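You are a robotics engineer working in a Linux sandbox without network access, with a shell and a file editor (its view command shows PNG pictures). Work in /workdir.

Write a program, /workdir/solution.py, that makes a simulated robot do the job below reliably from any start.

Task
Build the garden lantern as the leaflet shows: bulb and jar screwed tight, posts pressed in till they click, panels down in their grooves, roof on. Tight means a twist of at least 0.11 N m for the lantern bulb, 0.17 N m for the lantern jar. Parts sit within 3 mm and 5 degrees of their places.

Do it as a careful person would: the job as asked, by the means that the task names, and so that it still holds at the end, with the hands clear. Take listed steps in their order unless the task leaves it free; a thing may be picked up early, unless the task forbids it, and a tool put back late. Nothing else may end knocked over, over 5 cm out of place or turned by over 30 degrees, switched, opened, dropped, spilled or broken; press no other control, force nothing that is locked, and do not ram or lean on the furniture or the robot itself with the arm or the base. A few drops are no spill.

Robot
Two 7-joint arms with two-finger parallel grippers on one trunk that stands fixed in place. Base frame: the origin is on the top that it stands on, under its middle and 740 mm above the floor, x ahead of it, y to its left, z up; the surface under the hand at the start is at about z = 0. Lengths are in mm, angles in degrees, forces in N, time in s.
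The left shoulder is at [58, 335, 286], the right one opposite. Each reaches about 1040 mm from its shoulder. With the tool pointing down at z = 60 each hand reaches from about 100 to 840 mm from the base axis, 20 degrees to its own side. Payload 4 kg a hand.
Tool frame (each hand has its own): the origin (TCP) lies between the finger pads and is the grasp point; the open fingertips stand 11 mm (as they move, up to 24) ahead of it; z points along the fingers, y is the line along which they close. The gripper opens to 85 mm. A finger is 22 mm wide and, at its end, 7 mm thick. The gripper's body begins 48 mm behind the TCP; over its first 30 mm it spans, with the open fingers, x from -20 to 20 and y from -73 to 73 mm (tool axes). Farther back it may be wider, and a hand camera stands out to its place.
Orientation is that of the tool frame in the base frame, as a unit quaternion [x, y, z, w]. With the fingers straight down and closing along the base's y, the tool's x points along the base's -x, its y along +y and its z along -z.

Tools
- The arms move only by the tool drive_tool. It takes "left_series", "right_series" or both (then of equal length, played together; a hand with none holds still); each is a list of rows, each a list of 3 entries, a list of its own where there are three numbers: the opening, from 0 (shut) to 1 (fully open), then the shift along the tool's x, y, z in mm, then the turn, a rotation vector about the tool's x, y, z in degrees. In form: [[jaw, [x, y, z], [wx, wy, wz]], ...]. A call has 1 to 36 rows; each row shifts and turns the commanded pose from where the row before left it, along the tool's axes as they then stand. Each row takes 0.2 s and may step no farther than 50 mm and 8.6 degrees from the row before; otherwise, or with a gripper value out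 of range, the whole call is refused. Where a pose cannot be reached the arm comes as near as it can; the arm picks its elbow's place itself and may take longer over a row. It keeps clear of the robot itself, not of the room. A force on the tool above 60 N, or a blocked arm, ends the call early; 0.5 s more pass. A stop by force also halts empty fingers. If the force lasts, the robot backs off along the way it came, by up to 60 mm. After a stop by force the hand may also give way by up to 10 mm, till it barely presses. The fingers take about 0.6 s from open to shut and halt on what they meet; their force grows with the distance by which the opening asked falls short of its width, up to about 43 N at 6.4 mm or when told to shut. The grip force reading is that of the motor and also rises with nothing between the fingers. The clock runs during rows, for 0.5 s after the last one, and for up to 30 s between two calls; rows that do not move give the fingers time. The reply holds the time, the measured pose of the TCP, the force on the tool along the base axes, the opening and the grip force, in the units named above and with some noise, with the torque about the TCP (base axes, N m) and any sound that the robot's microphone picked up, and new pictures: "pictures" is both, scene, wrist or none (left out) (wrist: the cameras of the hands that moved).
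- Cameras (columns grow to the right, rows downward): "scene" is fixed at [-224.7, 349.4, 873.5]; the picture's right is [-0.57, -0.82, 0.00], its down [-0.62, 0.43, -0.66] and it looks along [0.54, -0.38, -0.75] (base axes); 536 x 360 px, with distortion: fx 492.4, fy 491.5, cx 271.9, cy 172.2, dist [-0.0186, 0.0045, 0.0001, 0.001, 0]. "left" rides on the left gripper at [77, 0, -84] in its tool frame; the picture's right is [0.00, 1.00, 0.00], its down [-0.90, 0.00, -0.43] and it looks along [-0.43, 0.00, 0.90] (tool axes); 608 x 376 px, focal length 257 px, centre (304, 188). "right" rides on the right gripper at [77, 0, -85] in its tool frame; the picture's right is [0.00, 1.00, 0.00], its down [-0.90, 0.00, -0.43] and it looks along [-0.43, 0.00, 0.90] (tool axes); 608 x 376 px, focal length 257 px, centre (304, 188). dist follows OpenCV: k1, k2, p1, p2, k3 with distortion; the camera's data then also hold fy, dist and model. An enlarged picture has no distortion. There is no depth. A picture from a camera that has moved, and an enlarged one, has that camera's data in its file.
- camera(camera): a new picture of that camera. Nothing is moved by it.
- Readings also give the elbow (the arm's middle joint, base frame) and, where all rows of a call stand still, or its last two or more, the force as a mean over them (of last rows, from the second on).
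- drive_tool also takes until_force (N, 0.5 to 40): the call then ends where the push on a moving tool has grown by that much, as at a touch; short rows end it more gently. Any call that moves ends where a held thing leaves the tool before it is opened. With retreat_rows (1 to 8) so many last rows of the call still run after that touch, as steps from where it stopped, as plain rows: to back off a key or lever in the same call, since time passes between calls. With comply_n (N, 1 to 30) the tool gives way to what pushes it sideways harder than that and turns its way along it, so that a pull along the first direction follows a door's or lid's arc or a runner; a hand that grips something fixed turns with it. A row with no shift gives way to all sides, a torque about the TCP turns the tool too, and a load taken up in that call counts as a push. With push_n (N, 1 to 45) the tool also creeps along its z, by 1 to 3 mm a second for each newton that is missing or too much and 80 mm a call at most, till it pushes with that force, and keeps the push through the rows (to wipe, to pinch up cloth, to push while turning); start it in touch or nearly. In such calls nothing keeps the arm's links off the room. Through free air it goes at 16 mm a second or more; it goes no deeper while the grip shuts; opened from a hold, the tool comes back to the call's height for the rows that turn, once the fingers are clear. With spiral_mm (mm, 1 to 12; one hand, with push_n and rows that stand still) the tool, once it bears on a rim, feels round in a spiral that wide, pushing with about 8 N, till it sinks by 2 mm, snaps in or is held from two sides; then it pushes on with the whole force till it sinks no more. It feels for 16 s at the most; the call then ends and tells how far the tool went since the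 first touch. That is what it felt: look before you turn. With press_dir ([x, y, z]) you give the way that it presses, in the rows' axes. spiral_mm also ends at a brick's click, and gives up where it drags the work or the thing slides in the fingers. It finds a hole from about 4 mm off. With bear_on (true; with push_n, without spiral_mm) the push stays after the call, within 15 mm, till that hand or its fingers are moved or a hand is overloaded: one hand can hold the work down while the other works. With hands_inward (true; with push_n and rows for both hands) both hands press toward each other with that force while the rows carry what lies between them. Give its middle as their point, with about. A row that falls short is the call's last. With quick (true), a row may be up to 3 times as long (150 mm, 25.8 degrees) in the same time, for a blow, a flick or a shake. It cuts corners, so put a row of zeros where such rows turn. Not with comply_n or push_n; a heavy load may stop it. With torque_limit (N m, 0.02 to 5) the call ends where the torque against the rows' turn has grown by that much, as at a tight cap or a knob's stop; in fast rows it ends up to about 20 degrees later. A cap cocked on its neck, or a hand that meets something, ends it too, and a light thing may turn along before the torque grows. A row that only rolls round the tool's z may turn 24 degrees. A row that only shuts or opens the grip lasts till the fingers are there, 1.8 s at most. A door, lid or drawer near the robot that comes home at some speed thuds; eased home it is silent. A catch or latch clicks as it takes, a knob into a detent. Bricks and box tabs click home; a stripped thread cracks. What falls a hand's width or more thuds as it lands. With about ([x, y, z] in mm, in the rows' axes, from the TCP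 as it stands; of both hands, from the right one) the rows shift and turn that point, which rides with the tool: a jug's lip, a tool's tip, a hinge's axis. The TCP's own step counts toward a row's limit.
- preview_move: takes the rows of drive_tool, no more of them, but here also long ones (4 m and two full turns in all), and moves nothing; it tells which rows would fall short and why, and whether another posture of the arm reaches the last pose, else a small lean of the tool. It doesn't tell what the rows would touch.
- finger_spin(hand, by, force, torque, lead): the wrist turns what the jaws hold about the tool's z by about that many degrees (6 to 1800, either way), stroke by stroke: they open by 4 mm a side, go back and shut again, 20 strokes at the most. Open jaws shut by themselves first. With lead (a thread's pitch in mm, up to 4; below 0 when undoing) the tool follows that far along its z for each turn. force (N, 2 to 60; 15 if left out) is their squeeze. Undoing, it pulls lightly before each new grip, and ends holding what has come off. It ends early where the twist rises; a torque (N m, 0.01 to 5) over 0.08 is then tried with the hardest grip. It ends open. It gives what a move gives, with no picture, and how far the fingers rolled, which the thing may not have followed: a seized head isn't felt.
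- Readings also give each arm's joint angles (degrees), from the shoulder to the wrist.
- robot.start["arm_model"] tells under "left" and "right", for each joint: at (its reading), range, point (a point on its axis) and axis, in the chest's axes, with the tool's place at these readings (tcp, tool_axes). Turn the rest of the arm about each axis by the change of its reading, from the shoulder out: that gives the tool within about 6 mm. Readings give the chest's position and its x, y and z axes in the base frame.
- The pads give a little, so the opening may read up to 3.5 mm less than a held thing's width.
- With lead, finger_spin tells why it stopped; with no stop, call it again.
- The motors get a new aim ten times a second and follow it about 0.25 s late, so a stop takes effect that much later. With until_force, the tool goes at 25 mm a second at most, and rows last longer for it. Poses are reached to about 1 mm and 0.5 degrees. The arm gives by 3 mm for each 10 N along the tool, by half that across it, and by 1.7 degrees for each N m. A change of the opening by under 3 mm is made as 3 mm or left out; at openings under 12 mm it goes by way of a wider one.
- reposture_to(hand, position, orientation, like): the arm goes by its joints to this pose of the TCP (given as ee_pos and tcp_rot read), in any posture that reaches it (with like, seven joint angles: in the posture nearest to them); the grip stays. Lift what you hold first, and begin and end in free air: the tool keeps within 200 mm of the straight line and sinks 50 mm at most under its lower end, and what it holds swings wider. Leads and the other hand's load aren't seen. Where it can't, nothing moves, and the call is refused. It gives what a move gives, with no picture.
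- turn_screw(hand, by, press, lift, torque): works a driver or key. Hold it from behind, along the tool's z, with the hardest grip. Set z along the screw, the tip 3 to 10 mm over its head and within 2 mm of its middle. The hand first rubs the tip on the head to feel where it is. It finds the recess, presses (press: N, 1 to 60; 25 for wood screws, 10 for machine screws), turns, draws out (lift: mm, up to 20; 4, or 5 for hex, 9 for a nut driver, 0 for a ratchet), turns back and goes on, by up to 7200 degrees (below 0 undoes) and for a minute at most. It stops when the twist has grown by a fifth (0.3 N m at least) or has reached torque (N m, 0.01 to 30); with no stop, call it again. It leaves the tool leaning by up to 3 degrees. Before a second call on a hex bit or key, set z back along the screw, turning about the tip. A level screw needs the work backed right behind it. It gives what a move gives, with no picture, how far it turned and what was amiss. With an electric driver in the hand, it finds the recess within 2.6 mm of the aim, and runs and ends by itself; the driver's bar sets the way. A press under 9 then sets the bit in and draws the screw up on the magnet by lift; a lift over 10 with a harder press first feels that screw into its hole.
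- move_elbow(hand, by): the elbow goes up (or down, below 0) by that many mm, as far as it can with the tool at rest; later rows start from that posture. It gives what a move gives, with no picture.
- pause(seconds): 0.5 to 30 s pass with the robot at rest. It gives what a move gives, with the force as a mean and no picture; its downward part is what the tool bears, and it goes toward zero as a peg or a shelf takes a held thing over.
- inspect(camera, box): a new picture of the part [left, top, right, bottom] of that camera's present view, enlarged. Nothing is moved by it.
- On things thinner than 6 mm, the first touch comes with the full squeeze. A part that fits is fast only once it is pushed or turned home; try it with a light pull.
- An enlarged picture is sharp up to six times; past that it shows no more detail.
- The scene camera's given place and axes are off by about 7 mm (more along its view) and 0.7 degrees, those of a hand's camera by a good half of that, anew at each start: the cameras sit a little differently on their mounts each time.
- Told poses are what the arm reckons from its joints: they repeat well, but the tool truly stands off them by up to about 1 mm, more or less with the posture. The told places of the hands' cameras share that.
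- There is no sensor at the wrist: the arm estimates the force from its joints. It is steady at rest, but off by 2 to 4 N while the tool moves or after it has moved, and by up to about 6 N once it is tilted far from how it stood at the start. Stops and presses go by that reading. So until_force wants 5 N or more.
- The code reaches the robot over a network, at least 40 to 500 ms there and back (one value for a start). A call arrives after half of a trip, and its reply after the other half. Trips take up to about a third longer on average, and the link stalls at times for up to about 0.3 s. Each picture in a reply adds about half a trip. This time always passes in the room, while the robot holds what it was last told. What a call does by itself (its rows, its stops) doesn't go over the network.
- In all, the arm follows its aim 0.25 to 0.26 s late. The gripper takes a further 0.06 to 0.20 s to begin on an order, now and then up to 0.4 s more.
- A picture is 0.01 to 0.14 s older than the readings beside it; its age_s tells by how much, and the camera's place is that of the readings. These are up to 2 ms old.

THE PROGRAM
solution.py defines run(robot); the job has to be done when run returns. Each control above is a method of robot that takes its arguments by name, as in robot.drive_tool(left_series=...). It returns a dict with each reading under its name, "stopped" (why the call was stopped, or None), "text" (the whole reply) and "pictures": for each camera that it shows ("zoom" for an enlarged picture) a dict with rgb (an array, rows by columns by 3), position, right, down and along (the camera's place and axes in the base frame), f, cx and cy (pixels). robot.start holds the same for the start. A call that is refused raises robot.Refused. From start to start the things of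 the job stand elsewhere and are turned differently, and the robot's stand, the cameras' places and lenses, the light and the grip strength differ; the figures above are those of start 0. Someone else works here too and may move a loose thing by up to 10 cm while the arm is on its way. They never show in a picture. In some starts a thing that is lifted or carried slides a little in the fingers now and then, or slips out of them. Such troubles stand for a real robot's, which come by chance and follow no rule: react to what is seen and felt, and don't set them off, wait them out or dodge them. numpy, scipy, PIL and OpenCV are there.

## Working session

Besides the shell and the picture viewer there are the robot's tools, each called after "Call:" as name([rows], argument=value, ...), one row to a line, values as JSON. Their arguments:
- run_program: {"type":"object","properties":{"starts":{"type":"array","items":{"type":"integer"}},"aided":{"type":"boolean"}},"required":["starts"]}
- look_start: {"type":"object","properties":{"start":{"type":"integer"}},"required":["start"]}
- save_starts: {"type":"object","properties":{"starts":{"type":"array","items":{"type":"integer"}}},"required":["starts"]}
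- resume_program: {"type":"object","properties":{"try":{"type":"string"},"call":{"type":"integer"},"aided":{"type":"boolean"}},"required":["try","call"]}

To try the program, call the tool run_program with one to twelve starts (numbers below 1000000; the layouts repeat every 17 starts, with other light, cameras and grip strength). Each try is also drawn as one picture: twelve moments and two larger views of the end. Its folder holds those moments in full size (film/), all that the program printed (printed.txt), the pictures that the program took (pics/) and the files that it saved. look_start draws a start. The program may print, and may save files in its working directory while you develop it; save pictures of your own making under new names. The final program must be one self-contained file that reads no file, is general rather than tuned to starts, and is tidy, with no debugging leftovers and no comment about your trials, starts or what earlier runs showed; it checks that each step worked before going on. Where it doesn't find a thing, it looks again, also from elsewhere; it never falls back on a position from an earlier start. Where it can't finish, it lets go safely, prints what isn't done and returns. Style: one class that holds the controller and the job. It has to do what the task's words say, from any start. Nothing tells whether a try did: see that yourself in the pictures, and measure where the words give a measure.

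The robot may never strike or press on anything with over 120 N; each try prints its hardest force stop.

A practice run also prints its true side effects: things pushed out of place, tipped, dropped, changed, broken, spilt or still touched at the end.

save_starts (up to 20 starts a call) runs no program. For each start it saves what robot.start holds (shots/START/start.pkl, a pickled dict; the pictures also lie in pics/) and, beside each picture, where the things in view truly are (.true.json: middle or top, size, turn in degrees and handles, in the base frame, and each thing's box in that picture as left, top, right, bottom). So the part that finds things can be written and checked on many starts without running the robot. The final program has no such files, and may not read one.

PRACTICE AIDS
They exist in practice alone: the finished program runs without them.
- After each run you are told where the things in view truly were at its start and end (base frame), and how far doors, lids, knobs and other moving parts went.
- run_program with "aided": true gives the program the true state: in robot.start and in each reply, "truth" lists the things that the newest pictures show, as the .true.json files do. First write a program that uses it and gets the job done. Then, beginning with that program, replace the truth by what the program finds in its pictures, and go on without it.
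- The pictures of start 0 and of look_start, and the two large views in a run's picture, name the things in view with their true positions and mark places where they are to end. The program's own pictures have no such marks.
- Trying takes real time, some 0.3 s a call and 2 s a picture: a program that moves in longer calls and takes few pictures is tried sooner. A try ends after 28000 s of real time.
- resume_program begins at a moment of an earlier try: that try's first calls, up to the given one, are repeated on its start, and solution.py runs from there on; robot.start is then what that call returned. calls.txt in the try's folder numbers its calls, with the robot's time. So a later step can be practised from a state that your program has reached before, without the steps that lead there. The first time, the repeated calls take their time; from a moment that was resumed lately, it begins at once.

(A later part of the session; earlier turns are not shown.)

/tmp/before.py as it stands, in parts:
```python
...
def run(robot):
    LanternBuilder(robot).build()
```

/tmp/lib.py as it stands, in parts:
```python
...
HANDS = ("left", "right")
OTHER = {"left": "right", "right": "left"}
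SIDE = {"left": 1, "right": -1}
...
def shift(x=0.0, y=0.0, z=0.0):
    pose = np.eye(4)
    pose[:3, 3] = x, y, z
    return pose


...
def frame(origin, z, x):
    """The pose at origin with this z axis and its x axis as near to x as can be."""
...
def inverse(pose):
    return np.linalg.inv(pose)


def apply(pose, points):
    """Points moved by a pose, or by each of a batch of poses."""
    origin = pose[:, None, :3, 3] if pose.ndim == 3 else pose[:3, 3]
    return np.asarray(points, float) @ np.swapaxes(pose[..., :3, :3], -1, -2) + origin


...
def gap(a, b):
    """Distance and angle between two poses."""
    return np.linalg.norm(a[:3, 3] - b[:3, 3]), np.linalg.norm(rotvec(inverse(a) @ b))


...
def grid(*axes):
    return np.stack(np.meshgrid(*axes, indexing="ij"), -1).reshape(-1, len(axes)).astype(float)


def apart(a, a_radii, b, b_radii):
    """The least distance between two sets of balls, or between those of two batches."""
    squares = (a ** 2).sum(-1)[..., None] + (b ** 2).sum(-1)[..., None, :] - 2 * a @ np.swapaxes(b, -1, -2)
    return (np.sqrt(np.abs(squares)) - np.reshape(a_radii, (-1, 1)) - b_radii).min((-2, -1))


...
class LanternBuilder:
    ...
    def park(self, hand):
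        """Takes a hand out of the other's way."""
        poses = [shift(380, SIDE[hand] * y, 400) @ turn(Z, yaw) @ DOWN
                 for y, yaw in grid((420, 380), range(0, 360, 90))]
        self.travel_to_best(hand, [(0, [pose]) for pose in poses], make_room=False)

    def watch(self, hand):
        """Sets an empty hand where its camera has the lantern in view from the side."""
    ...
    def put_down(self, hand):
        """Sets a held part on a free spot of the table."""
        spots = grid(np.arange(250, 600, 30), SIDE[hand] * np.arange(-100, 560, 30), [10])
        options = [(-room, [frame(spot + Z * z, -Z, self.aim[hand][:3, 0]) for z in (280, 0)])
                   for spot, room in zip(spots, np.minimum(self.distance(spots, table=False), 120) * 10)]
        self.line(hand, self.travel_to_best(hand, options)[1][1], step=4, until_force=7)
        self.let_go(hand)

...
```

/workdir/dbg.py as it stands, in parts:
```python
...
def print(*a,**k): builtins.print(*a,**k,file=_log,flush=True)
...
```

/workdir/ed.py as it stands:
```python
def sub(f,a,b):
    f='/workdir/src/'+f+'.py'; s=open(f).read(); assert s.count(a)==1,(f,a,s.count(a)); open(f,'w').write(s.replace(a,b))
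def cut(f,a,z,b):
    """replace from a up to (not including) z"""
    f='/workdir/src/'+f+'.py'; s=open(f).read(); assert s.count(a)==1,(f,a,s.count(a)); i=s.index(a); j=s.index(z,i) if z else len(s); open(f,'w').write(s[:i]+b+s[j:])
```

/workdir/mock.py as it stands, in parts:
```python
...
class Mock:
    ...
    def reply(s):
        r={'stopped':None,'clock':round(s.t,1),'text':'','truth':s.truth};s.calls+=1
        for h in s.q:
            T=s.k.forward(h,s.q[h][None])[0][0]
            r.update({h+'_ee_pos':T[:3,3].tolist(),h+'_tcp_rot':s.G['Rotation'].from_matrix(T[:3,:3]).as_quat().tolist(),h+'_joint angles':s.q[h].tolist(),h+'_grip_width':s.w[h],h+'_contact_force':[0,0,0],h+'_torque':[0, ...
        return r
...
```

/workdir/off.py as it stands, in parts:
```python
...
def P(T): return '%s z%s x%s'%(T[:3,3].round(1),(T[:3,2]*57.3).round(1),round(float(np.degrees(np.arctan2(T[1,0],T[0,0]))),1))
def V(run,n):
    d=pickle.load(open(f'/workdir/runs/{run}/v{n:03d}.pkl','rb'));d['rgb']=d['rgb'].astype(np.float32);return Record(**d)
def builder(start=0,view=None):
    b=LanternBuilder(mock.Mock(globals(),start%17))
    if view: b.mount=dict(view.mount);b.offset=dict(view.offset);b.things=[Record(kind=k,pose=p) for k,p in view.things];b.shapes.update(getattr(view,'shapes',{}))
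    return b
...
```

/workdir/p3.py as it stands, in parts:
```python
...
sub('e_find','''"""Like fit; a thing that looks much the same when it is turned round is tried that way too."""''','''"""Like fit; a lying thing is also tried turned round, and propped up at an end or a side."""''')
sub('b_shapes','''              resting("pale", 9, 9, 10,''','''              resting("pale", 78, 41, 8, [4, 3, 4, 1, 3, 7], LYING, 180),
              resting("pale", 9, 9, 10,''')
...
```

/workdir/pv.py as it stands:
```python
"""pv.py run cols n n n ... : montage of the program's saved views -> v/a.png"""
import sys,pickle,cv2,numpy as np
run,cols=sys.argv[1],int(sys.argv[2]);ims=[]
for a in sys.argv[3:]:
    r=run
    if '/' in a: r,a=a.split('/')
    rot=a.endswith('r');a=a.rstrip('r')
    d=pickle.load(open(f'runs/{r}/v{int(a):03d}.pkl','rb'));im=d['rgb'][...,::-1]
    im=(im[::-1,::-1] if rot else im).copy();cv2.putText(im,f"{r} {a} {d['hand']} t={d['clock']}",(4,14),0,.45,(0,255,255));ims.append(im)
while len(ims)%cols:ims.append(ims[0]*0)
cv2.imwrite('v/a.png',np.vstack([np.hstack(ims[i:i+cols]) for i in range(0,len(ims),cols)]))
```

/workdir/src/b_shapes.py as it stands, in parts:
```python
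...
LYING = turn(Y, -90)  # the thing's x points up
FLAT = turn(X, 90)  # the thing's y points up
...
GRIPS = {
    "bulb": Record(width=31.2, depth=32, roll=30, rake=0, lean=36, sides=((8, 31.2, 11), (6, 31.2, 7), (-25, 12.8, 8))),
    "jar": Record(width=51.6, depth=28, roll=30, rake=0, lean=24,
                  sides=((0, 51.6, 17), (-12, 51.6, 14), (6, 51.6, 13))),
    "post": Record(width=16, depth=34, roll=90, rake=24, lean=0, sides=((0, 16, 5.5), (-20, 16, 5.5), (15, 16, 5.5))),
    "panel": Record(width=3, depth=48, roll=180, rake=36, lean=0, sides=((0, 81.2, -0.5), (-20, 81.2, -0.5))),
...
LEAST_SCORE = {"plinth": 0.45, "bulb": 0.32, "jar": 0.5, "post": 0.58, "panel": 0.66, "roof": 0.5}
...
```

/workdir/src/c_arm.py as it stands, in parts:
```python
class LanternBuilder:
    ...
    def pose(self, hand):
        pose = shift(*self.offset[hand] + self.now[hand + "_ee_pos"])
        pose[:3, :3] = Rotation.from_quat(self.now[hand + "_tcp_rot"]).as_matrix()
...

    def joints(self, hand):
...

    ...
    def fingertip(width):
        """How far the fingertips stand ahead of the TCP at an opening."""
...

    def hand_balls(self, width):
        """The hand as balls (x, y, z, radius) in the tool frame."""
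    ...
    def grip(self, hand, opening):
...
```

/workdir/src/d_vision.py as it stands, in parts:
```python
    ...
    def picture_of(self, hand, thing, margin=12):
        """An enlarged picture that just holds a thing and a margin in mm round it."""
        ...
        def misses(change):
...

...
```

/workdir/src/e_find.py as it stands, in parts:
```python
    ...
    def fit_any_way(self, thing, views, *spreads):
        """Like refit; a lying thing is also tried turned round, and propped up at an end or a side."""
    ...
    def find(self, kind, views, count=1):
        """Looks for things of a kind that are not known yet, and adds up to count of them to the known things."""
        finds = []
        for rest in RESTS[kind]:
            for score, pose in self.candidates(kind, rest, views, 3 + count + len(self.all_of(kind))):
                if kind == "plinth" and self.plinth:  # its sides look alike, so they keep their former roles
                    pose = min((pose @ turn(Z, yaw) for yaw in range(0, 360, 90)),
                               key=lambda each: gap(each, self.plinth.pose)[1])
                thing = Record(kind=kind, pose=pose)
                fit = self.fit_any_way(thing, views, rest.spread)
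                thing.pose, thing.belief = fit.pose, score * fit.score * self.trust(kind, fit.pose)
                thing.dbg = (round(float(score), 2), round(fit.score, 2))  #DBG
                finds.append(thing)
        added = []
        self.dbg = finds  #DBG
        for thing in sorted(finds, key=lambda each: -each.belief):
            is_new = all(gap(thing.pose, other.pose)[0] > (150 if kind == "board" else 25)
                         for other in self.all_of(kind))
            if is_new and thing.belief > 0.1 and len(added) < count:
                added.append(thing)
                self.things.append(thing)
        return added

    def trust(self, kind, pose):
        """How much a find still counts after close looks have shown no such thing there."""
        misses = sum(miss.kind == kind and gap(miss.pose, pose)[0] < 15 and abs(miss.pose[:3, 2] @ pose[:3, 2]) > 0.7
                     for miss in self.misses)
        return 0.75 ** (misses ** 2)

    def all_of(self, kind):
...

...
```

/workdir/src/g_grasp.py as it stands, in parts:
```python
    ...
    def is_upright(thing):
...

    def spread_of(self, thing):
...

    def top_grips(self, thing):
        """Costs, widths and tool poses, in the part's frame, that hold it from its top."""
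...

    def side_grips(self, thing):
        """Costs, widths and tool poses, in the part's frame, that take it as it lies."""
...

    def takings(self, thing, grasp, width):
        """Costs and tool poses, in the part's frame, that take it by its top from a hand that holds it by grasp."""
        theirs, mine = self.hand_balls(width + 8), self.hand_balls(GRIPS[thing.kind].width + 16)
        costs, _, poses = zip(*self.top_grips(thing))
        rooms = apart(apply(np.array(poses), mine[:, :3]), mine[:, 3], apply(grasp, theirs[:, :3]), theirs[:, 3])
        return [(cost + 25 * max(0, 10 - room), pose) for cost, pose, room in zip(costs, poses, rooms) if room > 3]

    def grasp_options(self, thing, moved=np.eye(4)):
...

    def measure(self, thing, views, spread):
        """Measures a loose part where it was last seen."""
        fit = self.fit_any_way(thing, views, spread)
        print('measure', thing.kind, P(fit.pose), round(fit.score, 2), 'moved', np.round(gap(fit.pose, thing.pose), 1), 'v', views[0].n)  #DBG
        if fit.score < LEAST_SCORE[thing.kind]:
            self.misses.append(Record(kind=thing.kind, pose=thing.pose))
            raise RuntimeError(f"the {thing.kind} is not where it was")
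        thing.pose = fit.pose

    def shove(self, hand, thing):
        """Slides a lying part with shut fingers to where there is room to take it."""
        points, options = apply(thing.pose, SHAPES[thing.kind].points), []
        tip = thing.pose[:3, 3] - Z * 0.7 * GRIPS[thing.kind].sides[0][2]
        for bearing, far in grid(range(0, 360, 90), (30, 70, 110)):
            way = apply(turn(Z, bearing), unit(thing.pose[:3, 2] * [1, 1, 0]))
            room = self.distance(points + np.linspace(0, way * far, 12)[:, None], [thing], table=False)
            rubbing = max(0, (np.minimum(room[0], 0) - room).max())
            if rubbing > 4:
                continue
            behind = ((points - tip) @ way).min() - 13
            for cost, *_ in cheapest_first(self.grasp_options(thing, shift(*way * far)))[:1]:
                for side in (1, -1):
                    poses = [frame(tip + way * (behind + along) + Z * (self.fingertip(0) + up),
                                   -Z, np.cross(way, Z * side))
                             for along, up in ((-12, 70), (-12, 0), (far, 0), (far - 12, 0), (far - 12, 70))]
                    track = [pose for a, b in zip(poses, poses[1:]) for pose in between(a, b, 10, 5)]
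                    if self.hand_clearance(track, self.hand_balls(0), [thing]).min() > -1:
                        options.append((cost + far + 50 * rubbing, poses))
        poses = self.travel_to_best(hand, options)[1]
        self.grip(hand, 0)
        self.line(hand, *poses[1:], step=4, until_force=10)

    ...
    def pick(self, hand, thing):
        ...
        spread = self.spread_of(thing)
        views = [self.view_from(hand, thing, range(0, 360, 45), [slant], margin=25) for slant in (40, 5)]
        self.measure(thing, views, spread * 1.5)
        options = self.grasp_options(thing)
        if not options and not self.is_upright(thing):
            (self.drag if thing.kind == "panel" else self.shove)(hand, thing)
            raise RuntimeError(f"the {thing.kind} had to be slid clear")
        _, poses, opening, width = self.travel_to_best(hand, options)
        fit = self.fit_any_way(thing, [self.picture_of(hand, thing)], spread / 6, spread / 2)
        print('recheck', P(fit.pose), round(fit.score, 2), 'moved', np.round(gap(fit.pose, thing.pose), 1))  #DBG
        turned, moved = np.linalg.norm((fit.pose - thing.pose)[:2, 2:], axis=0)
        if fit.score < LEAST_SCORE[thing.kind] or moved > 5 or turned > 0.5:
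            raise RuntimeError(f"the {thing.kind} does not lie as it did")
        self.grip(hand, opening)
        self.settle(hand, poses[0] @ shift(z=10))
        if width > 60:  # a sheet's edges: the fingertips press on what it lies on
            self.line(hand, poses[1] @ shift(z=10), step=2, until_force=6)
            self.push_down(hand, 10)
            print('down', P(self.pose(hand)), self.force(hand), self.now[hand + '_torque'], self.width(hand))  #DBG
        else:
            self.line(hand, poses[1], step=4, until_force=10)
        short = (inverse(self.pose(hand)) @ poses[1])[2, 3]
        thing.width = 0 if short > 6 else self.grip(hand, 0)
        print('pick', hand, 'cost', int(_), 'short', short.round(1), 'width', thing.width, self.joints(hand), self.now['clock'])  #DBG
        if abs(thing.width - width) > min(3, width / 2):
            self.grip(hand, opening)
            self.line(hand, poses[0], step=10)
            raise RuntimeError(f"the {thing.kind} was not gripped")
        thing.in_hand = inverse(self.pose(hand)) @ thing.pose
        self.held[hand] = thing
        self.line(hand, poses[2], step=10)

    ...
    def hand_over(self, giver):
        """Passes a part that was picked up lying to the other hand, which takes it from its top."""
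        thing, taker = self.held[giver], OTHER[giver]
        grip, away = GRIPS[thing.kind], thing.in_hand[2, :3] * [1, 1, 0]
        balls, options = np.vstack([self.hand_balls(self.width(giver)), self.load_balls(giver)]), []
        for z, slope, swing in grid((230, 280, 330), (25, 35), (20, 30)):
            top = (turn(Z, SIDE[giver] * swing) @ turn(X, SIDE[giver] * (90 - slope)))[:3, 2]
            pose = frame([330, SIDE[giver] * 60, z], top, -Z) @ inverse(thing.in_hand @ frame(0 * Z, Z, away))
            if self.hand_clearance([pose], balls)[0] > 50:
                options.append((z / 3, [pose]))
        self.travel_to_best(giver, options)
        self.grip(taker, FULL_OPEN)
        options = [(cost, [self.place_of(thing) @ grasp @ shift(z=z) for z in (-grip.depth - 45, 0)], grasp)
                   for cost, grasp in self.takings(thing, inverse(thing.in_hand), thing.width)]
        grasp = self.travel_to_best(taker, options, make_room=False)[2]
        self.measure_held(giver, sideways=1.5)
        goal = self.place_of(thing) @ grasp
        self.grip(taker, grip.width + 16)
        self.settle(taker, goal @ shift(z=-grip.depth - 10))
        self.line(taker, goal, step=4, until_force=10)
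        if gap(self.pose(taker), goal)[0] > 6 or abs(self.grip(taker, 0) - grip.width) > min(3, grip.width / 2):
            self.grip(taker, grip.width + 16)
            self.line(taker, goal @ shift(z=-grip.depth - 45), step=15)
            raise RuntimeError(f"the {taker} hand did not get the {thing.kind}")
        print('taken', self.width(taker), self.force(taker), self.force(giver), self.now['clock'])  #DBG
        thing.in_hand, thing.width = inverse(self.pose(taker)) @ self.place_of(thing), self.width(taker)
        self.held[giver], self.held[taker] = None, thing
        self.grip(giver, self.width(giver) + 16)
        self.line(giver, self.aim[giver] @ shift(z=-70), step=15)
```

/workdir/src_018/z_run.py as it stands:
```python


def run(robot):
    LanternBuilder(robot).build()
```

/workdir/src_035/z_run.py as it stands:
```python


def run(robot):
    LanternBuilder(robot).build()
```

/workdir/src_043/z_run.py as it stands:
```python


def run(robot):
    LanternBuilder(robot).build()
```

```bash
cd /workdir && cat mock.py mockjob.py
```

```text
"""Kinematic stand-in for the robot, to catch plain errors and to test planning offline."""
import pickle,json,numpy as np,runpy,sys,os
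def load_truth(s):
    d={}
    for k in (s,{14:31}.get(s,s)):
      for c in ['scene','left','right']:
        for t in json.load(open(f'/workdir/shots/{k}/pics/000_{c}.true.json'))['things']:
            if not any(o['name']==t['name'] and np.abs(np.subtract(o['centre'],t['centre'])).max()<5 for o in d.values()): d[len(d)]=t
    return list(d.values())
class Mock:
    class Refused(Exception):pass
    def __init__(s,G,start):
        s.G=G; s.start=pickle.load(open(f'/workdir/shots/{start}/start.pkl','rb')); s.truth=load_truth(start)
        s.k=G['LanternBuilder'](s); s.q={h:s.k.joints(h) for h in G['HANDS']}; s.w={h:85. for h in s.q}; s.t=0; s.calls=0; s.expect={h:0 for h in s.q}; s.track=[]
    def reply(s):
        r={'stopped':None,'clock':round(s.t,1),'text':'','truth':s.truth};s.calls+=1
        for h in s.q:
            T=s.k.forward(h,s.q[h][None])[0][0]
            r.update({h+'_ee_pos':T[:3,3].tolist(),h+'_tcp_rot':s.G['Rotation'].from_matrix(T[:3,:3]).as_quat().tolist(),h+'_joint angles':s.q[h].tolist(),h+'_grip_width':s.w[h],h+'_contact_force':[0,0,0],h+'_torque':[0,0,0]})
        return r
    def drive_tool(s,**k):
        G=s.G
        if k.get('push_n')==20 and 'torque_limit' in k: return dict(s.reply(),stopped='torque, as was asked')
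        for h in s.q:
            T=s.k.forward(h,s.q[h][None])[0][0]
            for j,d,w in k.get(h+'_series',[]):
                T=T@G['shift'](*d)@G['turn'](w,1); s.w[h]=max(j*85,s.expect[h]); s.t+=.2
                for _ in range(4): s.q[h]=s.k.step_toward(h,s.q[h][None],T)[0][0]
                s.track.append((h,s.q[h]))
        s.t+=.6
        return s.reply()
    def reposture_to(s,hand,position,orientation,like): s.track+=[(hand,q) for q in np.linspace(s.q[hand],like,12)]; s.q[hand]=np.array(like); s.t+=3; return s.reply()
    def finger_spin(s,**k): return s.reply()
    def pause(s,seconds): return s.reply()
    def camera(s,camera): return {'truth':s.truth}
    def inspect(s,camera,box):
        C=s.k.forward(camera,s.q[camera][None])[0][0]@s.G['CAMERA'];z=608/(box[2]-box[0])
        return {'pictures':{'zoom':dict(rgb=np.random.randint(100,110,(376,608,3)).astype(np.uint8),position=C[:3,3],right=C[:3,0],down=C[:3,1],along=C[:3,2],f=257.4*z,cx=(304-box[0])*z,cy=(188-box[1])*z)}}
if __name__=='__main__':
    os.makedirs('/tmp/mock',exist_ok=True); os.chdir('/tmp/mock')
    G=runpy.run_path('/workdir/solution.py')
    for a in sys.argv[1:]: G['run'](Mock(G,int(a)))
"""Runs solution.py's planning on the mock robot with perception replaced by the truth."""
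import sys,os,time,traceback,numpy as np,mock
os.makedirs('/tmp/mock',exist_ok=True); os.chdir('/tmp/mock')
G={};exec(compile(open('/workdir/solution.py').read(),'/workdir/solution.py','exec'),G);globals().update({k:v for k,v in G.items() if not k.startswith('__')})
def true_pose(t):
    k=t['name'].split()[-1];c=t['centre'];y=t['yaw']
    if k in('plinth',):return shift(*c[:2])@turn(Z,y+90*np.random.randint(4))
    if k in('board','leaflet'):return shift(*c[:2])@turn(Z,y+90)
    if t['tilt']>45:return shift(*c)@turn(Z,y+np.random.choice([90,-90]))@turn(Y,t['tilt'])
    return shift(*c)@turn(Z,y)
def find(self,kind,views,count=1):
    out=[Record(kind=kind,pose=true_pose(t),belief=1,dbg='') for t in self.robot.truth if t['name'].endswith(kind)][:count];self.things+=out;return out
def fit(self,thing,guess,views,spread,pivot=None):
    s=.9
    if thing.kind in SLOTS: s=.9 if guess[0,0]>0 and (guess[1,3]>0)==(thing.kind=='racks') else .1
    if thing.kind in('post','panel'): s+=np.random.rand()*.01
    return Record(pose=guess,score=s,seen=[])
L=LanternBuilder;L.ridges=lambda *a:1;L.find=find;L.fit=fit;L.calibrate=lambda self,h,f,l:f[0].pose
L.picture=lambda self,h,box:Record(n=0)
_grip,_press,_call=L.grip,L.feel,L.call
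def grip(self,hand,opening):
    f=sys._getframe(1);n=f.f_code.co_name
    self.robot.expect[hand]=0 if opening or n=='feel' else f.f_locals['width'] if n=='pick' else f.f_locals['grip'].width
    return _grip(self,hand,opening)
def press(self,*a,**k): _press(self,*a,**k);self.clicks+=1;return 0
def call(self,control,**a):
    self.robot.track=[];r=_call(self,control,**a)
    for h in HANDS:
        q=[p for hh,p in self.robot.track if hh==h]
        if q:
            q=np.array(q);names=[f.name for f in traceback.extract_stack()][-6:-1];lo,hi=self.limits(h)
            c=self.clearance(h,q,at_work=True).min();th,self.things=self.things,[];self.distance=lambda p,*a:p[...,2]*0+99;c2=self.clearance(h,q).min() if 'hand_over' not in names else 99;self.things=th;del self.distance
            j=np.minimum(q-lo,hi-q).min()
            if min(c,c2)<8 or j<1: print('CLOSE',h,round(c),round(c2),'joint room',round(j),names)
    return r
L.grip,L.feel,L.call=grip,press,call
G['checkpoint']=G['tru']=lambda *a:None
if __name__=='__main__':
  for a in sys.argv[1:]:
    G['_log']=open(f'/tmp/mock/log{a}.txt','w');np.random.seed(int(a))
    m=mock.Mock(G,int(a)%17);t=time.time();b=L(m);b.random=np.random.default_rng(int(a))
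    try:b.build();r='ok'
    except Exception as e:r=repr(e)+' '+' < '.join(f'{f.name}:{f.lineno}' for f in traceback.extract_tb(e.__traceback__)[:0:-1])
    T=open(f'/tmp/mock/log{a}.txt').read().split('\n')
    sys.stdout.write(f'{a} {r} clock {m.t:.0f} calls {m.calls} cpu {time.time()-t:.0f} {T[-2][:30]} picks '+' '.join(l[5]+l.split()[3] for l in T if l.startswith('pick'))+'\n'+''.join('    '+l[:150]+'\n' for l in [l for l in T if l.startswith(('At ','CLOSE'))][:6]));sys.stdout.flush()
```

```bash
cd /workdir && nproc && cat > t21.py <<'E'
"""hand-over planning for every side grasp, on the mock"""
from off import *
import off,sys,traceback,builtins
from multiprocessing import Pool
off.print=lambda *a,**k:None
def load(run,step=0):
    d,start=pickle.load(open(f'runs/{run}/step{step}.ck','rb'))
    m=mock.Mock(vars(off),0);m.start=start;m.k=LanternBuilder(m);b=LanternBuilder(m);vars(b).update(d)
    b.offset={h:np.zeros(3) for h in HANDS};m.q={h:b.joints(h) for h in HANDS};b.now.update(m.reply());b.aim={h:b.pose(h) for h in HANDS}
    b.measure_held=lambda *a,**k:None
    return b,m
def job(a):
    run,kind,giver,i,(cost,width,grasp)=a
    b,m=load(run);t=b.all_of(kind)[0];b.random=np.random.default_rng(i);b.park(giver);b.watch(OTHER[giver])
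    t.in_hand=inverse(grasp);t.width=width;m.expect={giver:width,OTHER[giver]:GRIPS[kind].width};b.grip(giver,0);b.held[giver]=t
    t0=time.time()
    try:b.hand_over(giver);r='ok'
    except RuntimeError as e:r=str(e)[4:9]
    return run[9:],kind,giver,int(cost),width,t.in_hand[:3,2].round(2),r,round(time.time()-t0)
if __name__=='__main__':
    rng=np.random.default_rng(int(sys.argv[3]));jobs=[]
    runs=sys.argv[4:]
    b,m=load(runs[0])
    for kind in sys.argv[1].split(','):
        t=Record(kind=kind,pose=shift(300,0,20)@(FLAT if kind=='panel' else LYING))
        gs={}
        for g in sorted(b.side_grips(t),key=lambda g:g[0]):
            key=(tuple(inverse(g[2])[:3,2:].round(2).ravel()+0))
            if key not in gs and b.takings(t,g[2],g[1]): gs[key]=g
        for rep in range(int(sys.argv[2])):
            jobs+=[(runs[rng.integers(len(runs))],kind,h,len(jobs)+i,g) for i,g in enumerate(gs.values()) for h in HANDS]
    with Pool(4) as p: R=p.map(job,jobs,1)
    for r in R:
        if r[-2]!='ok': builtins.print(*r)
    builtins.print(len(R),'cases',sum(r[-2]=='ok' for r in R),'ok; cpu mean',np.mean([r[-1] for r in R]),'max',max(r[-1] for r in R))
E
OMP_NUM_THREADS=1 python t21.py bulb,jar 1 0 045_start113
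```

```text
2
113 bulb left 104 12.8 [-0.81 -0.    0.59] left  1
113 bulb right 104 12.8 [-0.81 -0.    0.59] right 1
113 bulb left 104 12.8 [0.81 0.   0.59] left  1
113 bulb right 104 12.8 [0.81 0.   0.59] right 1
120 cases 116 ok; cpu mean 1.7916666666666667 max 3
```

```bash
cd /workdir && cat > t22.py <<'E'
from t21 import *
b,m=load('045_start113')
for kind in ('bulb','jar','post','panel'):
    t=Record(kind=kind,pose=shift(300,0,20)@(FLAT if kind=='panel' else LYING));out={}
    for cost,width,grasp in b.side_grips(t):
        theirs, mine = b.hand_balls(width + 8), b.hand_balls(GRIPS[kind].width + 16)
        poses=[g[2] for g in b.top_grips(t)]
        r=apart(apply(np.array(poses), mine[:, :3]), mine[:, 3], apply(grasp, theirs[:, :3]), theirs[:, 3])
        tip=apply(grasp,Z*b.fingertip(width));out.setdefault((round(tip[2]),round(np.degrees(np.arcsin(grasp[2,2])))),[]).append((r.max(),(r>3).sum()))
    builtins.print(kind,'; '.join('%s %.1f..%.1f n%d'%(k,min(v)[0],max(v)[0],min(n for _,n in v)) for k,v in out.items() if max(v)[0]>0))
E
python t22.py; python pv.py 045_start113 2 20 22; python - <<'E'
import cv2,numpy as np,glob
a=cv2.imread('/workdir/v/a.png');fs=sorted(glob.glob('/workdir/runs/045_start113/film/*'));print([f.split('/')[-1] for f in fs])
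E
```

```text
bulb (8, 0) 2.7..8.3 n0; (6, -12) 2.2..7.8 n0; (10, 12) 2.2..7.8 n0; (4, -24) -2.7..0.7 n0; (12, 24) 2.2..7.8 n0; (14, 36) 3.1..8.5 n2; (6, 0) 2.7..7.7 n0; (5, -12) 2.2..7.6 n0; (7, 12) 3.1..8.0 n2; (3, -24) -1.6..1.5 n0; (9, 24) 2.8..7.9 n0; (10, 36) 3.7..9.4 n2; (-25, 0) 16.6..17.6 n12; (-27, -12) 13.5..15.9 n12; (-23, 12) 18.4..19.7 n12; (-28, -24) 2.0..12.9 n0; (-22, 24) 21.5..23.1 n12; (-30, -36) -6.5..9.7 n0; (-20, 36) 22.9..24.9 n12
jar (0, 0) 13.7..18.4 n12; (-4, -12) 6.6..9.1 n3; (4, 12) 20.6..24.8 n12; (-7, -24) -2.4..6.0 n0; (7, 24) 26.2..31.2 n12; (-12, 0) 22.7..26.9 n12; (-15, -12) 16.1..20.6 n8; (-9, 12) 30.7..35.1 n12; (-18, -24) 5.2..14.1 n4; (-6, 24) 36.3..41.4 n12; (6, 0) 12.7..17.2 n12; (3, -12) 2.0..10.0 n0; (9, 12) 17.4..22.7 n12; (1, -24) -4.8..0.8 n0; (11, 24) 23.0..28.2 n8
post (0, 0) 22.5..22.5 n19; (-20, 0) 41.7..41.7 n20; (15, 0) 10.3..10.3 n19
panel (0, 0) 29.8..32.8 n14; (-20, 0) 39.0..39.0 n14
['00_0s.png', '01_27s.png', '02_44s.png', '03_75s.png', '04_98s.png', '05_139s.png', '06_169s.png', '07_212s.png', '08_267s.png', '09_335s.png', '10_397s.png', '11_482s.png']
```

```bash
cd /workdir && python - <<'E'
from ed import *
sub('b_shapes','width=31.2, depth=32, roll=30','width=31.2, depth=32, roll=6')
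sub('b_shapes','width=51.6, depth=28, roll=30','width=51.6, depth=28, roll=15')
sub('g_grasp','def takings(self, thing, grasp, width):','def takings(self, thing, grasp, width, least_room=4):')
sub('g_grasp','''for cost, pose, room in zip(costs, poses, rooms) if room > 3]''','''for cost, pose, room in zip(costs, poses, rooms)
                if room > least_room]''')
sub('g_grasp','inverse(thing.in_hand), thing.width)]','inverse(thing.in_hand), thing.width, least_room=0)]')
sub('g_grasp','''        grip, away = GRIPS''','''        thing.offers += 1
        if thing.offers > 3:
            self.put_down(giver)
            raise RuntimeError(f"the {thing.kind} was laid down to be taken anew")
        grip, away = GRIPS''')
sub('g_grasp','''        thing.in_hand = inverse(self.pose(hand)) @ thing.pose
''','''        thing.in_hand, thing.offers = inverse(self.pose(hand)) @ thing.pose, 0
''')
sub('g_grasp','options.append((z / 3, [pose]))','options.append((z / 3 + self.random.uniform(0, 150) * (thing.offers > 1), [pose]))')
cut('g_grasp','    def measure(self','    def shove','''    def measure(self, thing, views, *spreads):
        """Measures a loose part where it was last seen; returns how far its axis and its middle were off."""
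        fit = self.fit_any_way(thing, views, *spreads)
        alone = [self.fit(thing, fit.pose, [view], [2, 2, 2, 1, 1, 1]).score for view in views]  # views differ a little
        print('measure', thing.kind, P(fit.pose), np.round(alone, 2), round(fit.score, 2), 'moved', np.round(gap(fit.pose, thing.pose), 1), 'v', views[0].n)  #DBG
        if max(fit.score, np.mean(alone) - 0.05) < LEAST_SCORE[thing.kind]:
            self.misses.append(Record(kind=thing.kind, pose=thing.pose))
            raise RuntimeError(f"the {thing.kind} is not where it was")
        change, thing.pose = fit.pose - thing.pose, fit.pose
        return np.linalg.norm(change[:2, 2:], axis=0)

''')
cut('g_grasp','        fit = self.fit_any_way(thing, [self.picture_of','        self.grip(hand, opening)\n        self.settle','''        planned = thing.pose
        turned, moved = self.measure(thing, [self.picture_of(hand, thing)], spread / 6, spread / 2)
        if moved > 8 or turned > 0.5:
            raise RuntimeError(f"the {thing.kind} does not lie as it did")
        correction = shift(*(thing.pose - planned)[:2, 3] * self.is_upright(thing))
        thing.pose, poses = correction @ planned, correction @ poses
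''')
sub('e_find','''                finds.append(thing)
''','''                if score * fit.score > 0.1:
                    finds.append(thing)
''')
sub('e_find','if is_new and thing.belief > 0.1 and len','if is_new and len')
sub('e_find','return 0.75 ** (misses ** 2)','return 3 / (3 + misses ** 2)')
sub('h_job','''        options = [(-room, [frame(spot + Z * z, -Z, self.aim[hand][:3, 0]) for z in (280, 0)])
''','''        options = [(abs(spot[1]) / 2 - room, [frame(spot + Z * z, -Z, self.aim[hand][:3, 0]) for z in (280, 0)])
''')
E
OMP_NUM_THREADS=1 python t21.py bulb,jar,post,panel 1 1 045_start113 045_start108 045_start114 045_start112 044_start106 035_start21 027_start53 027_start60
cat > t23.py <<'E'
from off import *
import off,builtins,sys
for run in sys.argv[1:]:
    L=open(f'runs/{run}/log.txt').read().split('\n');k=0
    for a,c in zip(L,L[1:]):
        if a.startswith('measure') and 'not where' in c and k<5:
            n=int(a.split()[-1]);vs=[V(run,n),V(run,n+1)];b=builder(0,vs[0]);kind=a.split()[1];k+=1
            p=np.array(a.split('[')[1].split(']')[0].split(),float)
            t=min(b.all_of(kind),key=lambda t:np.linalg.norm(t.pose[:3,3]-p));builtins.print(run,end=' ')
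            try:b.measure(t,vs,b.spread_of(t)*1.5)
            except RuntimeError:pass
E
python t23.py 045_start108 044_start106 044_start102 035_start67 040_start25
```

```text
045_start108 multiprocessing.pool.RemoteTraceback: 
"""
Traceback (most recent call last):
  File "/workdir/t21.py", line 17, in job
    try:b.hand_over(giver);r='ok'
        ~~~~~~~~~~~^^^^^^^
  File "/tmp/lib.py", line 1252, in hand_over
    thing.offers += 1
    ^^^^^^^^^^^^
AttributeError: 'types.SimpleNamespace' object has no attribute 'offers'
"""

The above exception was the direct cause of the following exception:

Traceback (most recent call last):
  File "/workdir/t21.py", line 32, in <module>
    with Pool(4) as p: R=p.map(job,jobs,1)
                         ~~~~~^^^^^^^^^^^^
AttributeError: 'types.SimpleNamespace' object has no attribute 'offers'
Traceback (most recent call last):
  File "/workdir/t23.py", line 10, in <module>
    try:b.measure(t,vs,b.spread_of(t)*1.5)
        ~~~~~~~~~^^^^^^^^^^^^^^^^^^^^^^^^^
  File "/tmp/lib.py", line 1131, in measure
    print('measure', thing.kind, P(fit.pose), np.round(alone, 2), round(fit.score, 2), 'moved', np.round(gap(fit.pose, thing.pose), 1), 'v', views[0].n)  #DBG
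                                                                                                                                             ^^^^^^^^^^
AttributeError: 'types.SimpleNamespace' object has no attribute 'n'
```

```bash
cd /workdir && python - <<'E'
from ed import *
sub('g_grasp','''        correction = shift(*(thing.pose - planned)[:2, 3] * self.is_upright(thing))
''','''        across = poses[1][:3, 1]  # this last view centres the fingers
        correction = shift(*across * (across @ (thing.pose - planned)[:3, 3]))
''')
E
sed -i 's/t.in_hand=inverse(grasp);/t.in_hand=inverse(grasp);t.offers=0;/; s/Pool(4)/Pool(2)/' t21.py; sed -i 's/;return Record(\*\*d)/;return Record(n=n,**d)/' off.py
OMP_NUM_THREADS=1 python t21.py bulb,jar,post,panel 1 1 045_start113 045_start108 045_start114 045_start112 044_start106 035_start21 027_start53 027_start60; python t23.py 045_start108 044_start106 044_start102 035_start67 040_start25 | cut -c1-150
```

```text
112 bulb left 54 31.2 [0.81 0.   0.59] left  0
60 bulb right 79 31.2 [-0.81 -0.    0.59] right 0
21 bulb right 79 31.2 [0.81 0.   0.59] right 0
112 bulb left 104 12.8 [-0.81 -0.    0.59] left  0
106 bulb right 104 12.8 [-0.81 -0.    0.59] right 0
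114 bulb left 104 12.8 [0.81 0.   0.59] left  0
113 bulb right 104 12.8 [0.81 0.   0.59] right 0
138 cases 131 ok; cpu mean 1.2173913043478262 max 4
045_start108 measure panel [308.5 376.8  65.1] z[-1.9  1.8 57.2] x92.8 [0.89 0.96] 0.54 moved [1.9 2. ] v 140
045_start108 measure panel [431.  387.1  62.1] z[ 0.1 -0.7 57.3] x91.7 [0.87 0.97] 0.71 moved [5.5 1. ] v 175
045_start108 measure panel [429.5 384.7  64.4] z[-0.9  0.1 57.3] x94.0 [0.96 0.98] 0.42 moved [2.7 1.7] v 188
045_start108 measure panel [247.7 375.5  64.7] z[-3.3  0.  57.2] x92.4 [0.5  0.74] 0.48 moved [4.2 3.1] v 201
045_start108 measure panel [424.9 378.1  69.7] z[  1.3 -56.8  -7.7] x-61.8 [0.55 0.71] 0.55 moved [27.2 25.3] v 214
044_start106 measure panel [406.6 396.2  65.6] z[ 0.1 -0.2 57.3] x97.1 [0.89 0.  ] 0.88 moved [0.5 0.2] v 123
044_start106 measure panel [ 563.6 -628.6   45. ] z[-57.3   0.2   0.1] x89.7 [0.87 0.43] 0.65 moved [23.3 13.5] v 135
044_start106 measure panel [223.5 375.2  62.2] z[-1.1 -0.2 57.3] x97.6 [0.39 0.77] 0.53 moved [5.4 1. ] v 148
044_start106 measure panel [347.1 387.6  62.5] z[ 0.4 -1.8 57.3] x96.9 [0.29 0.76] 0.49 moved [5.1 1.2] v 161
044_start102 measure panel [242.5 241.2  69.7] z[ 5.2 -0.6 57.1] x85.2 [0.33 0.64] 0.43 moved [5.3 5.2] v 90
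044_start102 measure panel [255.8 222.6  76.7] z[ -5.1 -57.1   0.1] x-2.5 [0.61 0.75] 0.64 moved [14.6  1.1] v 136
044_start102 measure panel [264.4 228.9  73.1] z[ -3.3 -55.8 -12.6] x-120.4 [0.43 0.77] 0.61 moved [23.  10.5] v 149
044_start102 measure panel [258.1 253.   75.3] z[ -5.  -57.1   0.4] x1.5 [0.65 0.67] 0.62 moved [22.2  3.4] v 162
044_start102 measure panel [258.1 252.3  76.1] z[ -5.1 -57.1   0.3] x0.6 [0.65 0.67] 0.62 moved [23.9  6.3] v 232
035_start67 measure bulb [552.9 270.6  19.5] z[  5.4 -57.   -1.1] x-62.5 [0.06 0.16] 0.1 moved [ 30.9 170.8] v 22
040_start25 measure panel [248.5 292.9  62.6] z[-1.1  0.2 57.3] x93.1 [0.2  0.78] 0.46 moved [4.7 2.4] v 40
```

```bash
cd /workdir && python - <<'E'
from ed import *
sub('g_grasp','for z, slope, swing in grid((230, 280, 330), (25, 35), (20, 30)):','for x, z, slope, swing in grid((330, 420), (230, 280, 330, 380), (25, 35, 10), (20, 30)):')
sub('g_grasp','frame([330, SIDE[giver] * 60, z]','frame([x, SIDE[giver] * 60, z]')
sub('g_grasp','''                options.append((z / 3 + self.random.uniform(0, 150) * (thing.offers > 1), [pose]))
''','''                variety = self.random.uniform(0, 150) * (thing.offers > 1)
                options.append((x + z / 3 + 100 * (slope < 20) + variety, [pose]))
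''')
E
OMP_NUM_THREADS=1 python t21.py bulb,jar,post,panel 2 2 045_start113 045_start108 045_start114 045_start112 044_start106 035_start21 027_start53 027_start60; ./build.sh dbg.py src/z_run.py; OMP_NUM_THREADS=1 python mockjob.py 11 6
cat > sm2.sh <<'E'
for r in runs/$1*; do echo "== ${r#runs/} $(tail -1 $r/log.txt | cut -c1-60) spirals $(grep -c 'first touch' $r/log.txt) cal $(grep '^calib' $r/log.txt | awk 'NR%2==0{printf "%s ",$NF}')"; grep -A1 "^At [0-9]" $r/log.txt | grep -v "^--" | paste - - | sed "s/At  \['add_part',//; s/'//g" | cut -c1-150 | head -8; done
E
```

```text
276 cases 276 ok; cpu mean 1.460144927536232 max 4
11 IndexError('list index out of range') locate_plinth:1052 < pick:1200 < fetch:1434 < add_part:1451 < persist:1467 < build:1493 clock 108 calls 38 cpu 8    jar [433.  37.  26.] z[-57. picks 
6 IndexError('list index out of range') locate_plinth:1052 < pick:1200 < fetch:1434 < add_part:1451 < persist:1467 < build:1493 clock 145 calls 54 cpu 6    jar [409. 258.  35.] z[ 18. picks 
```

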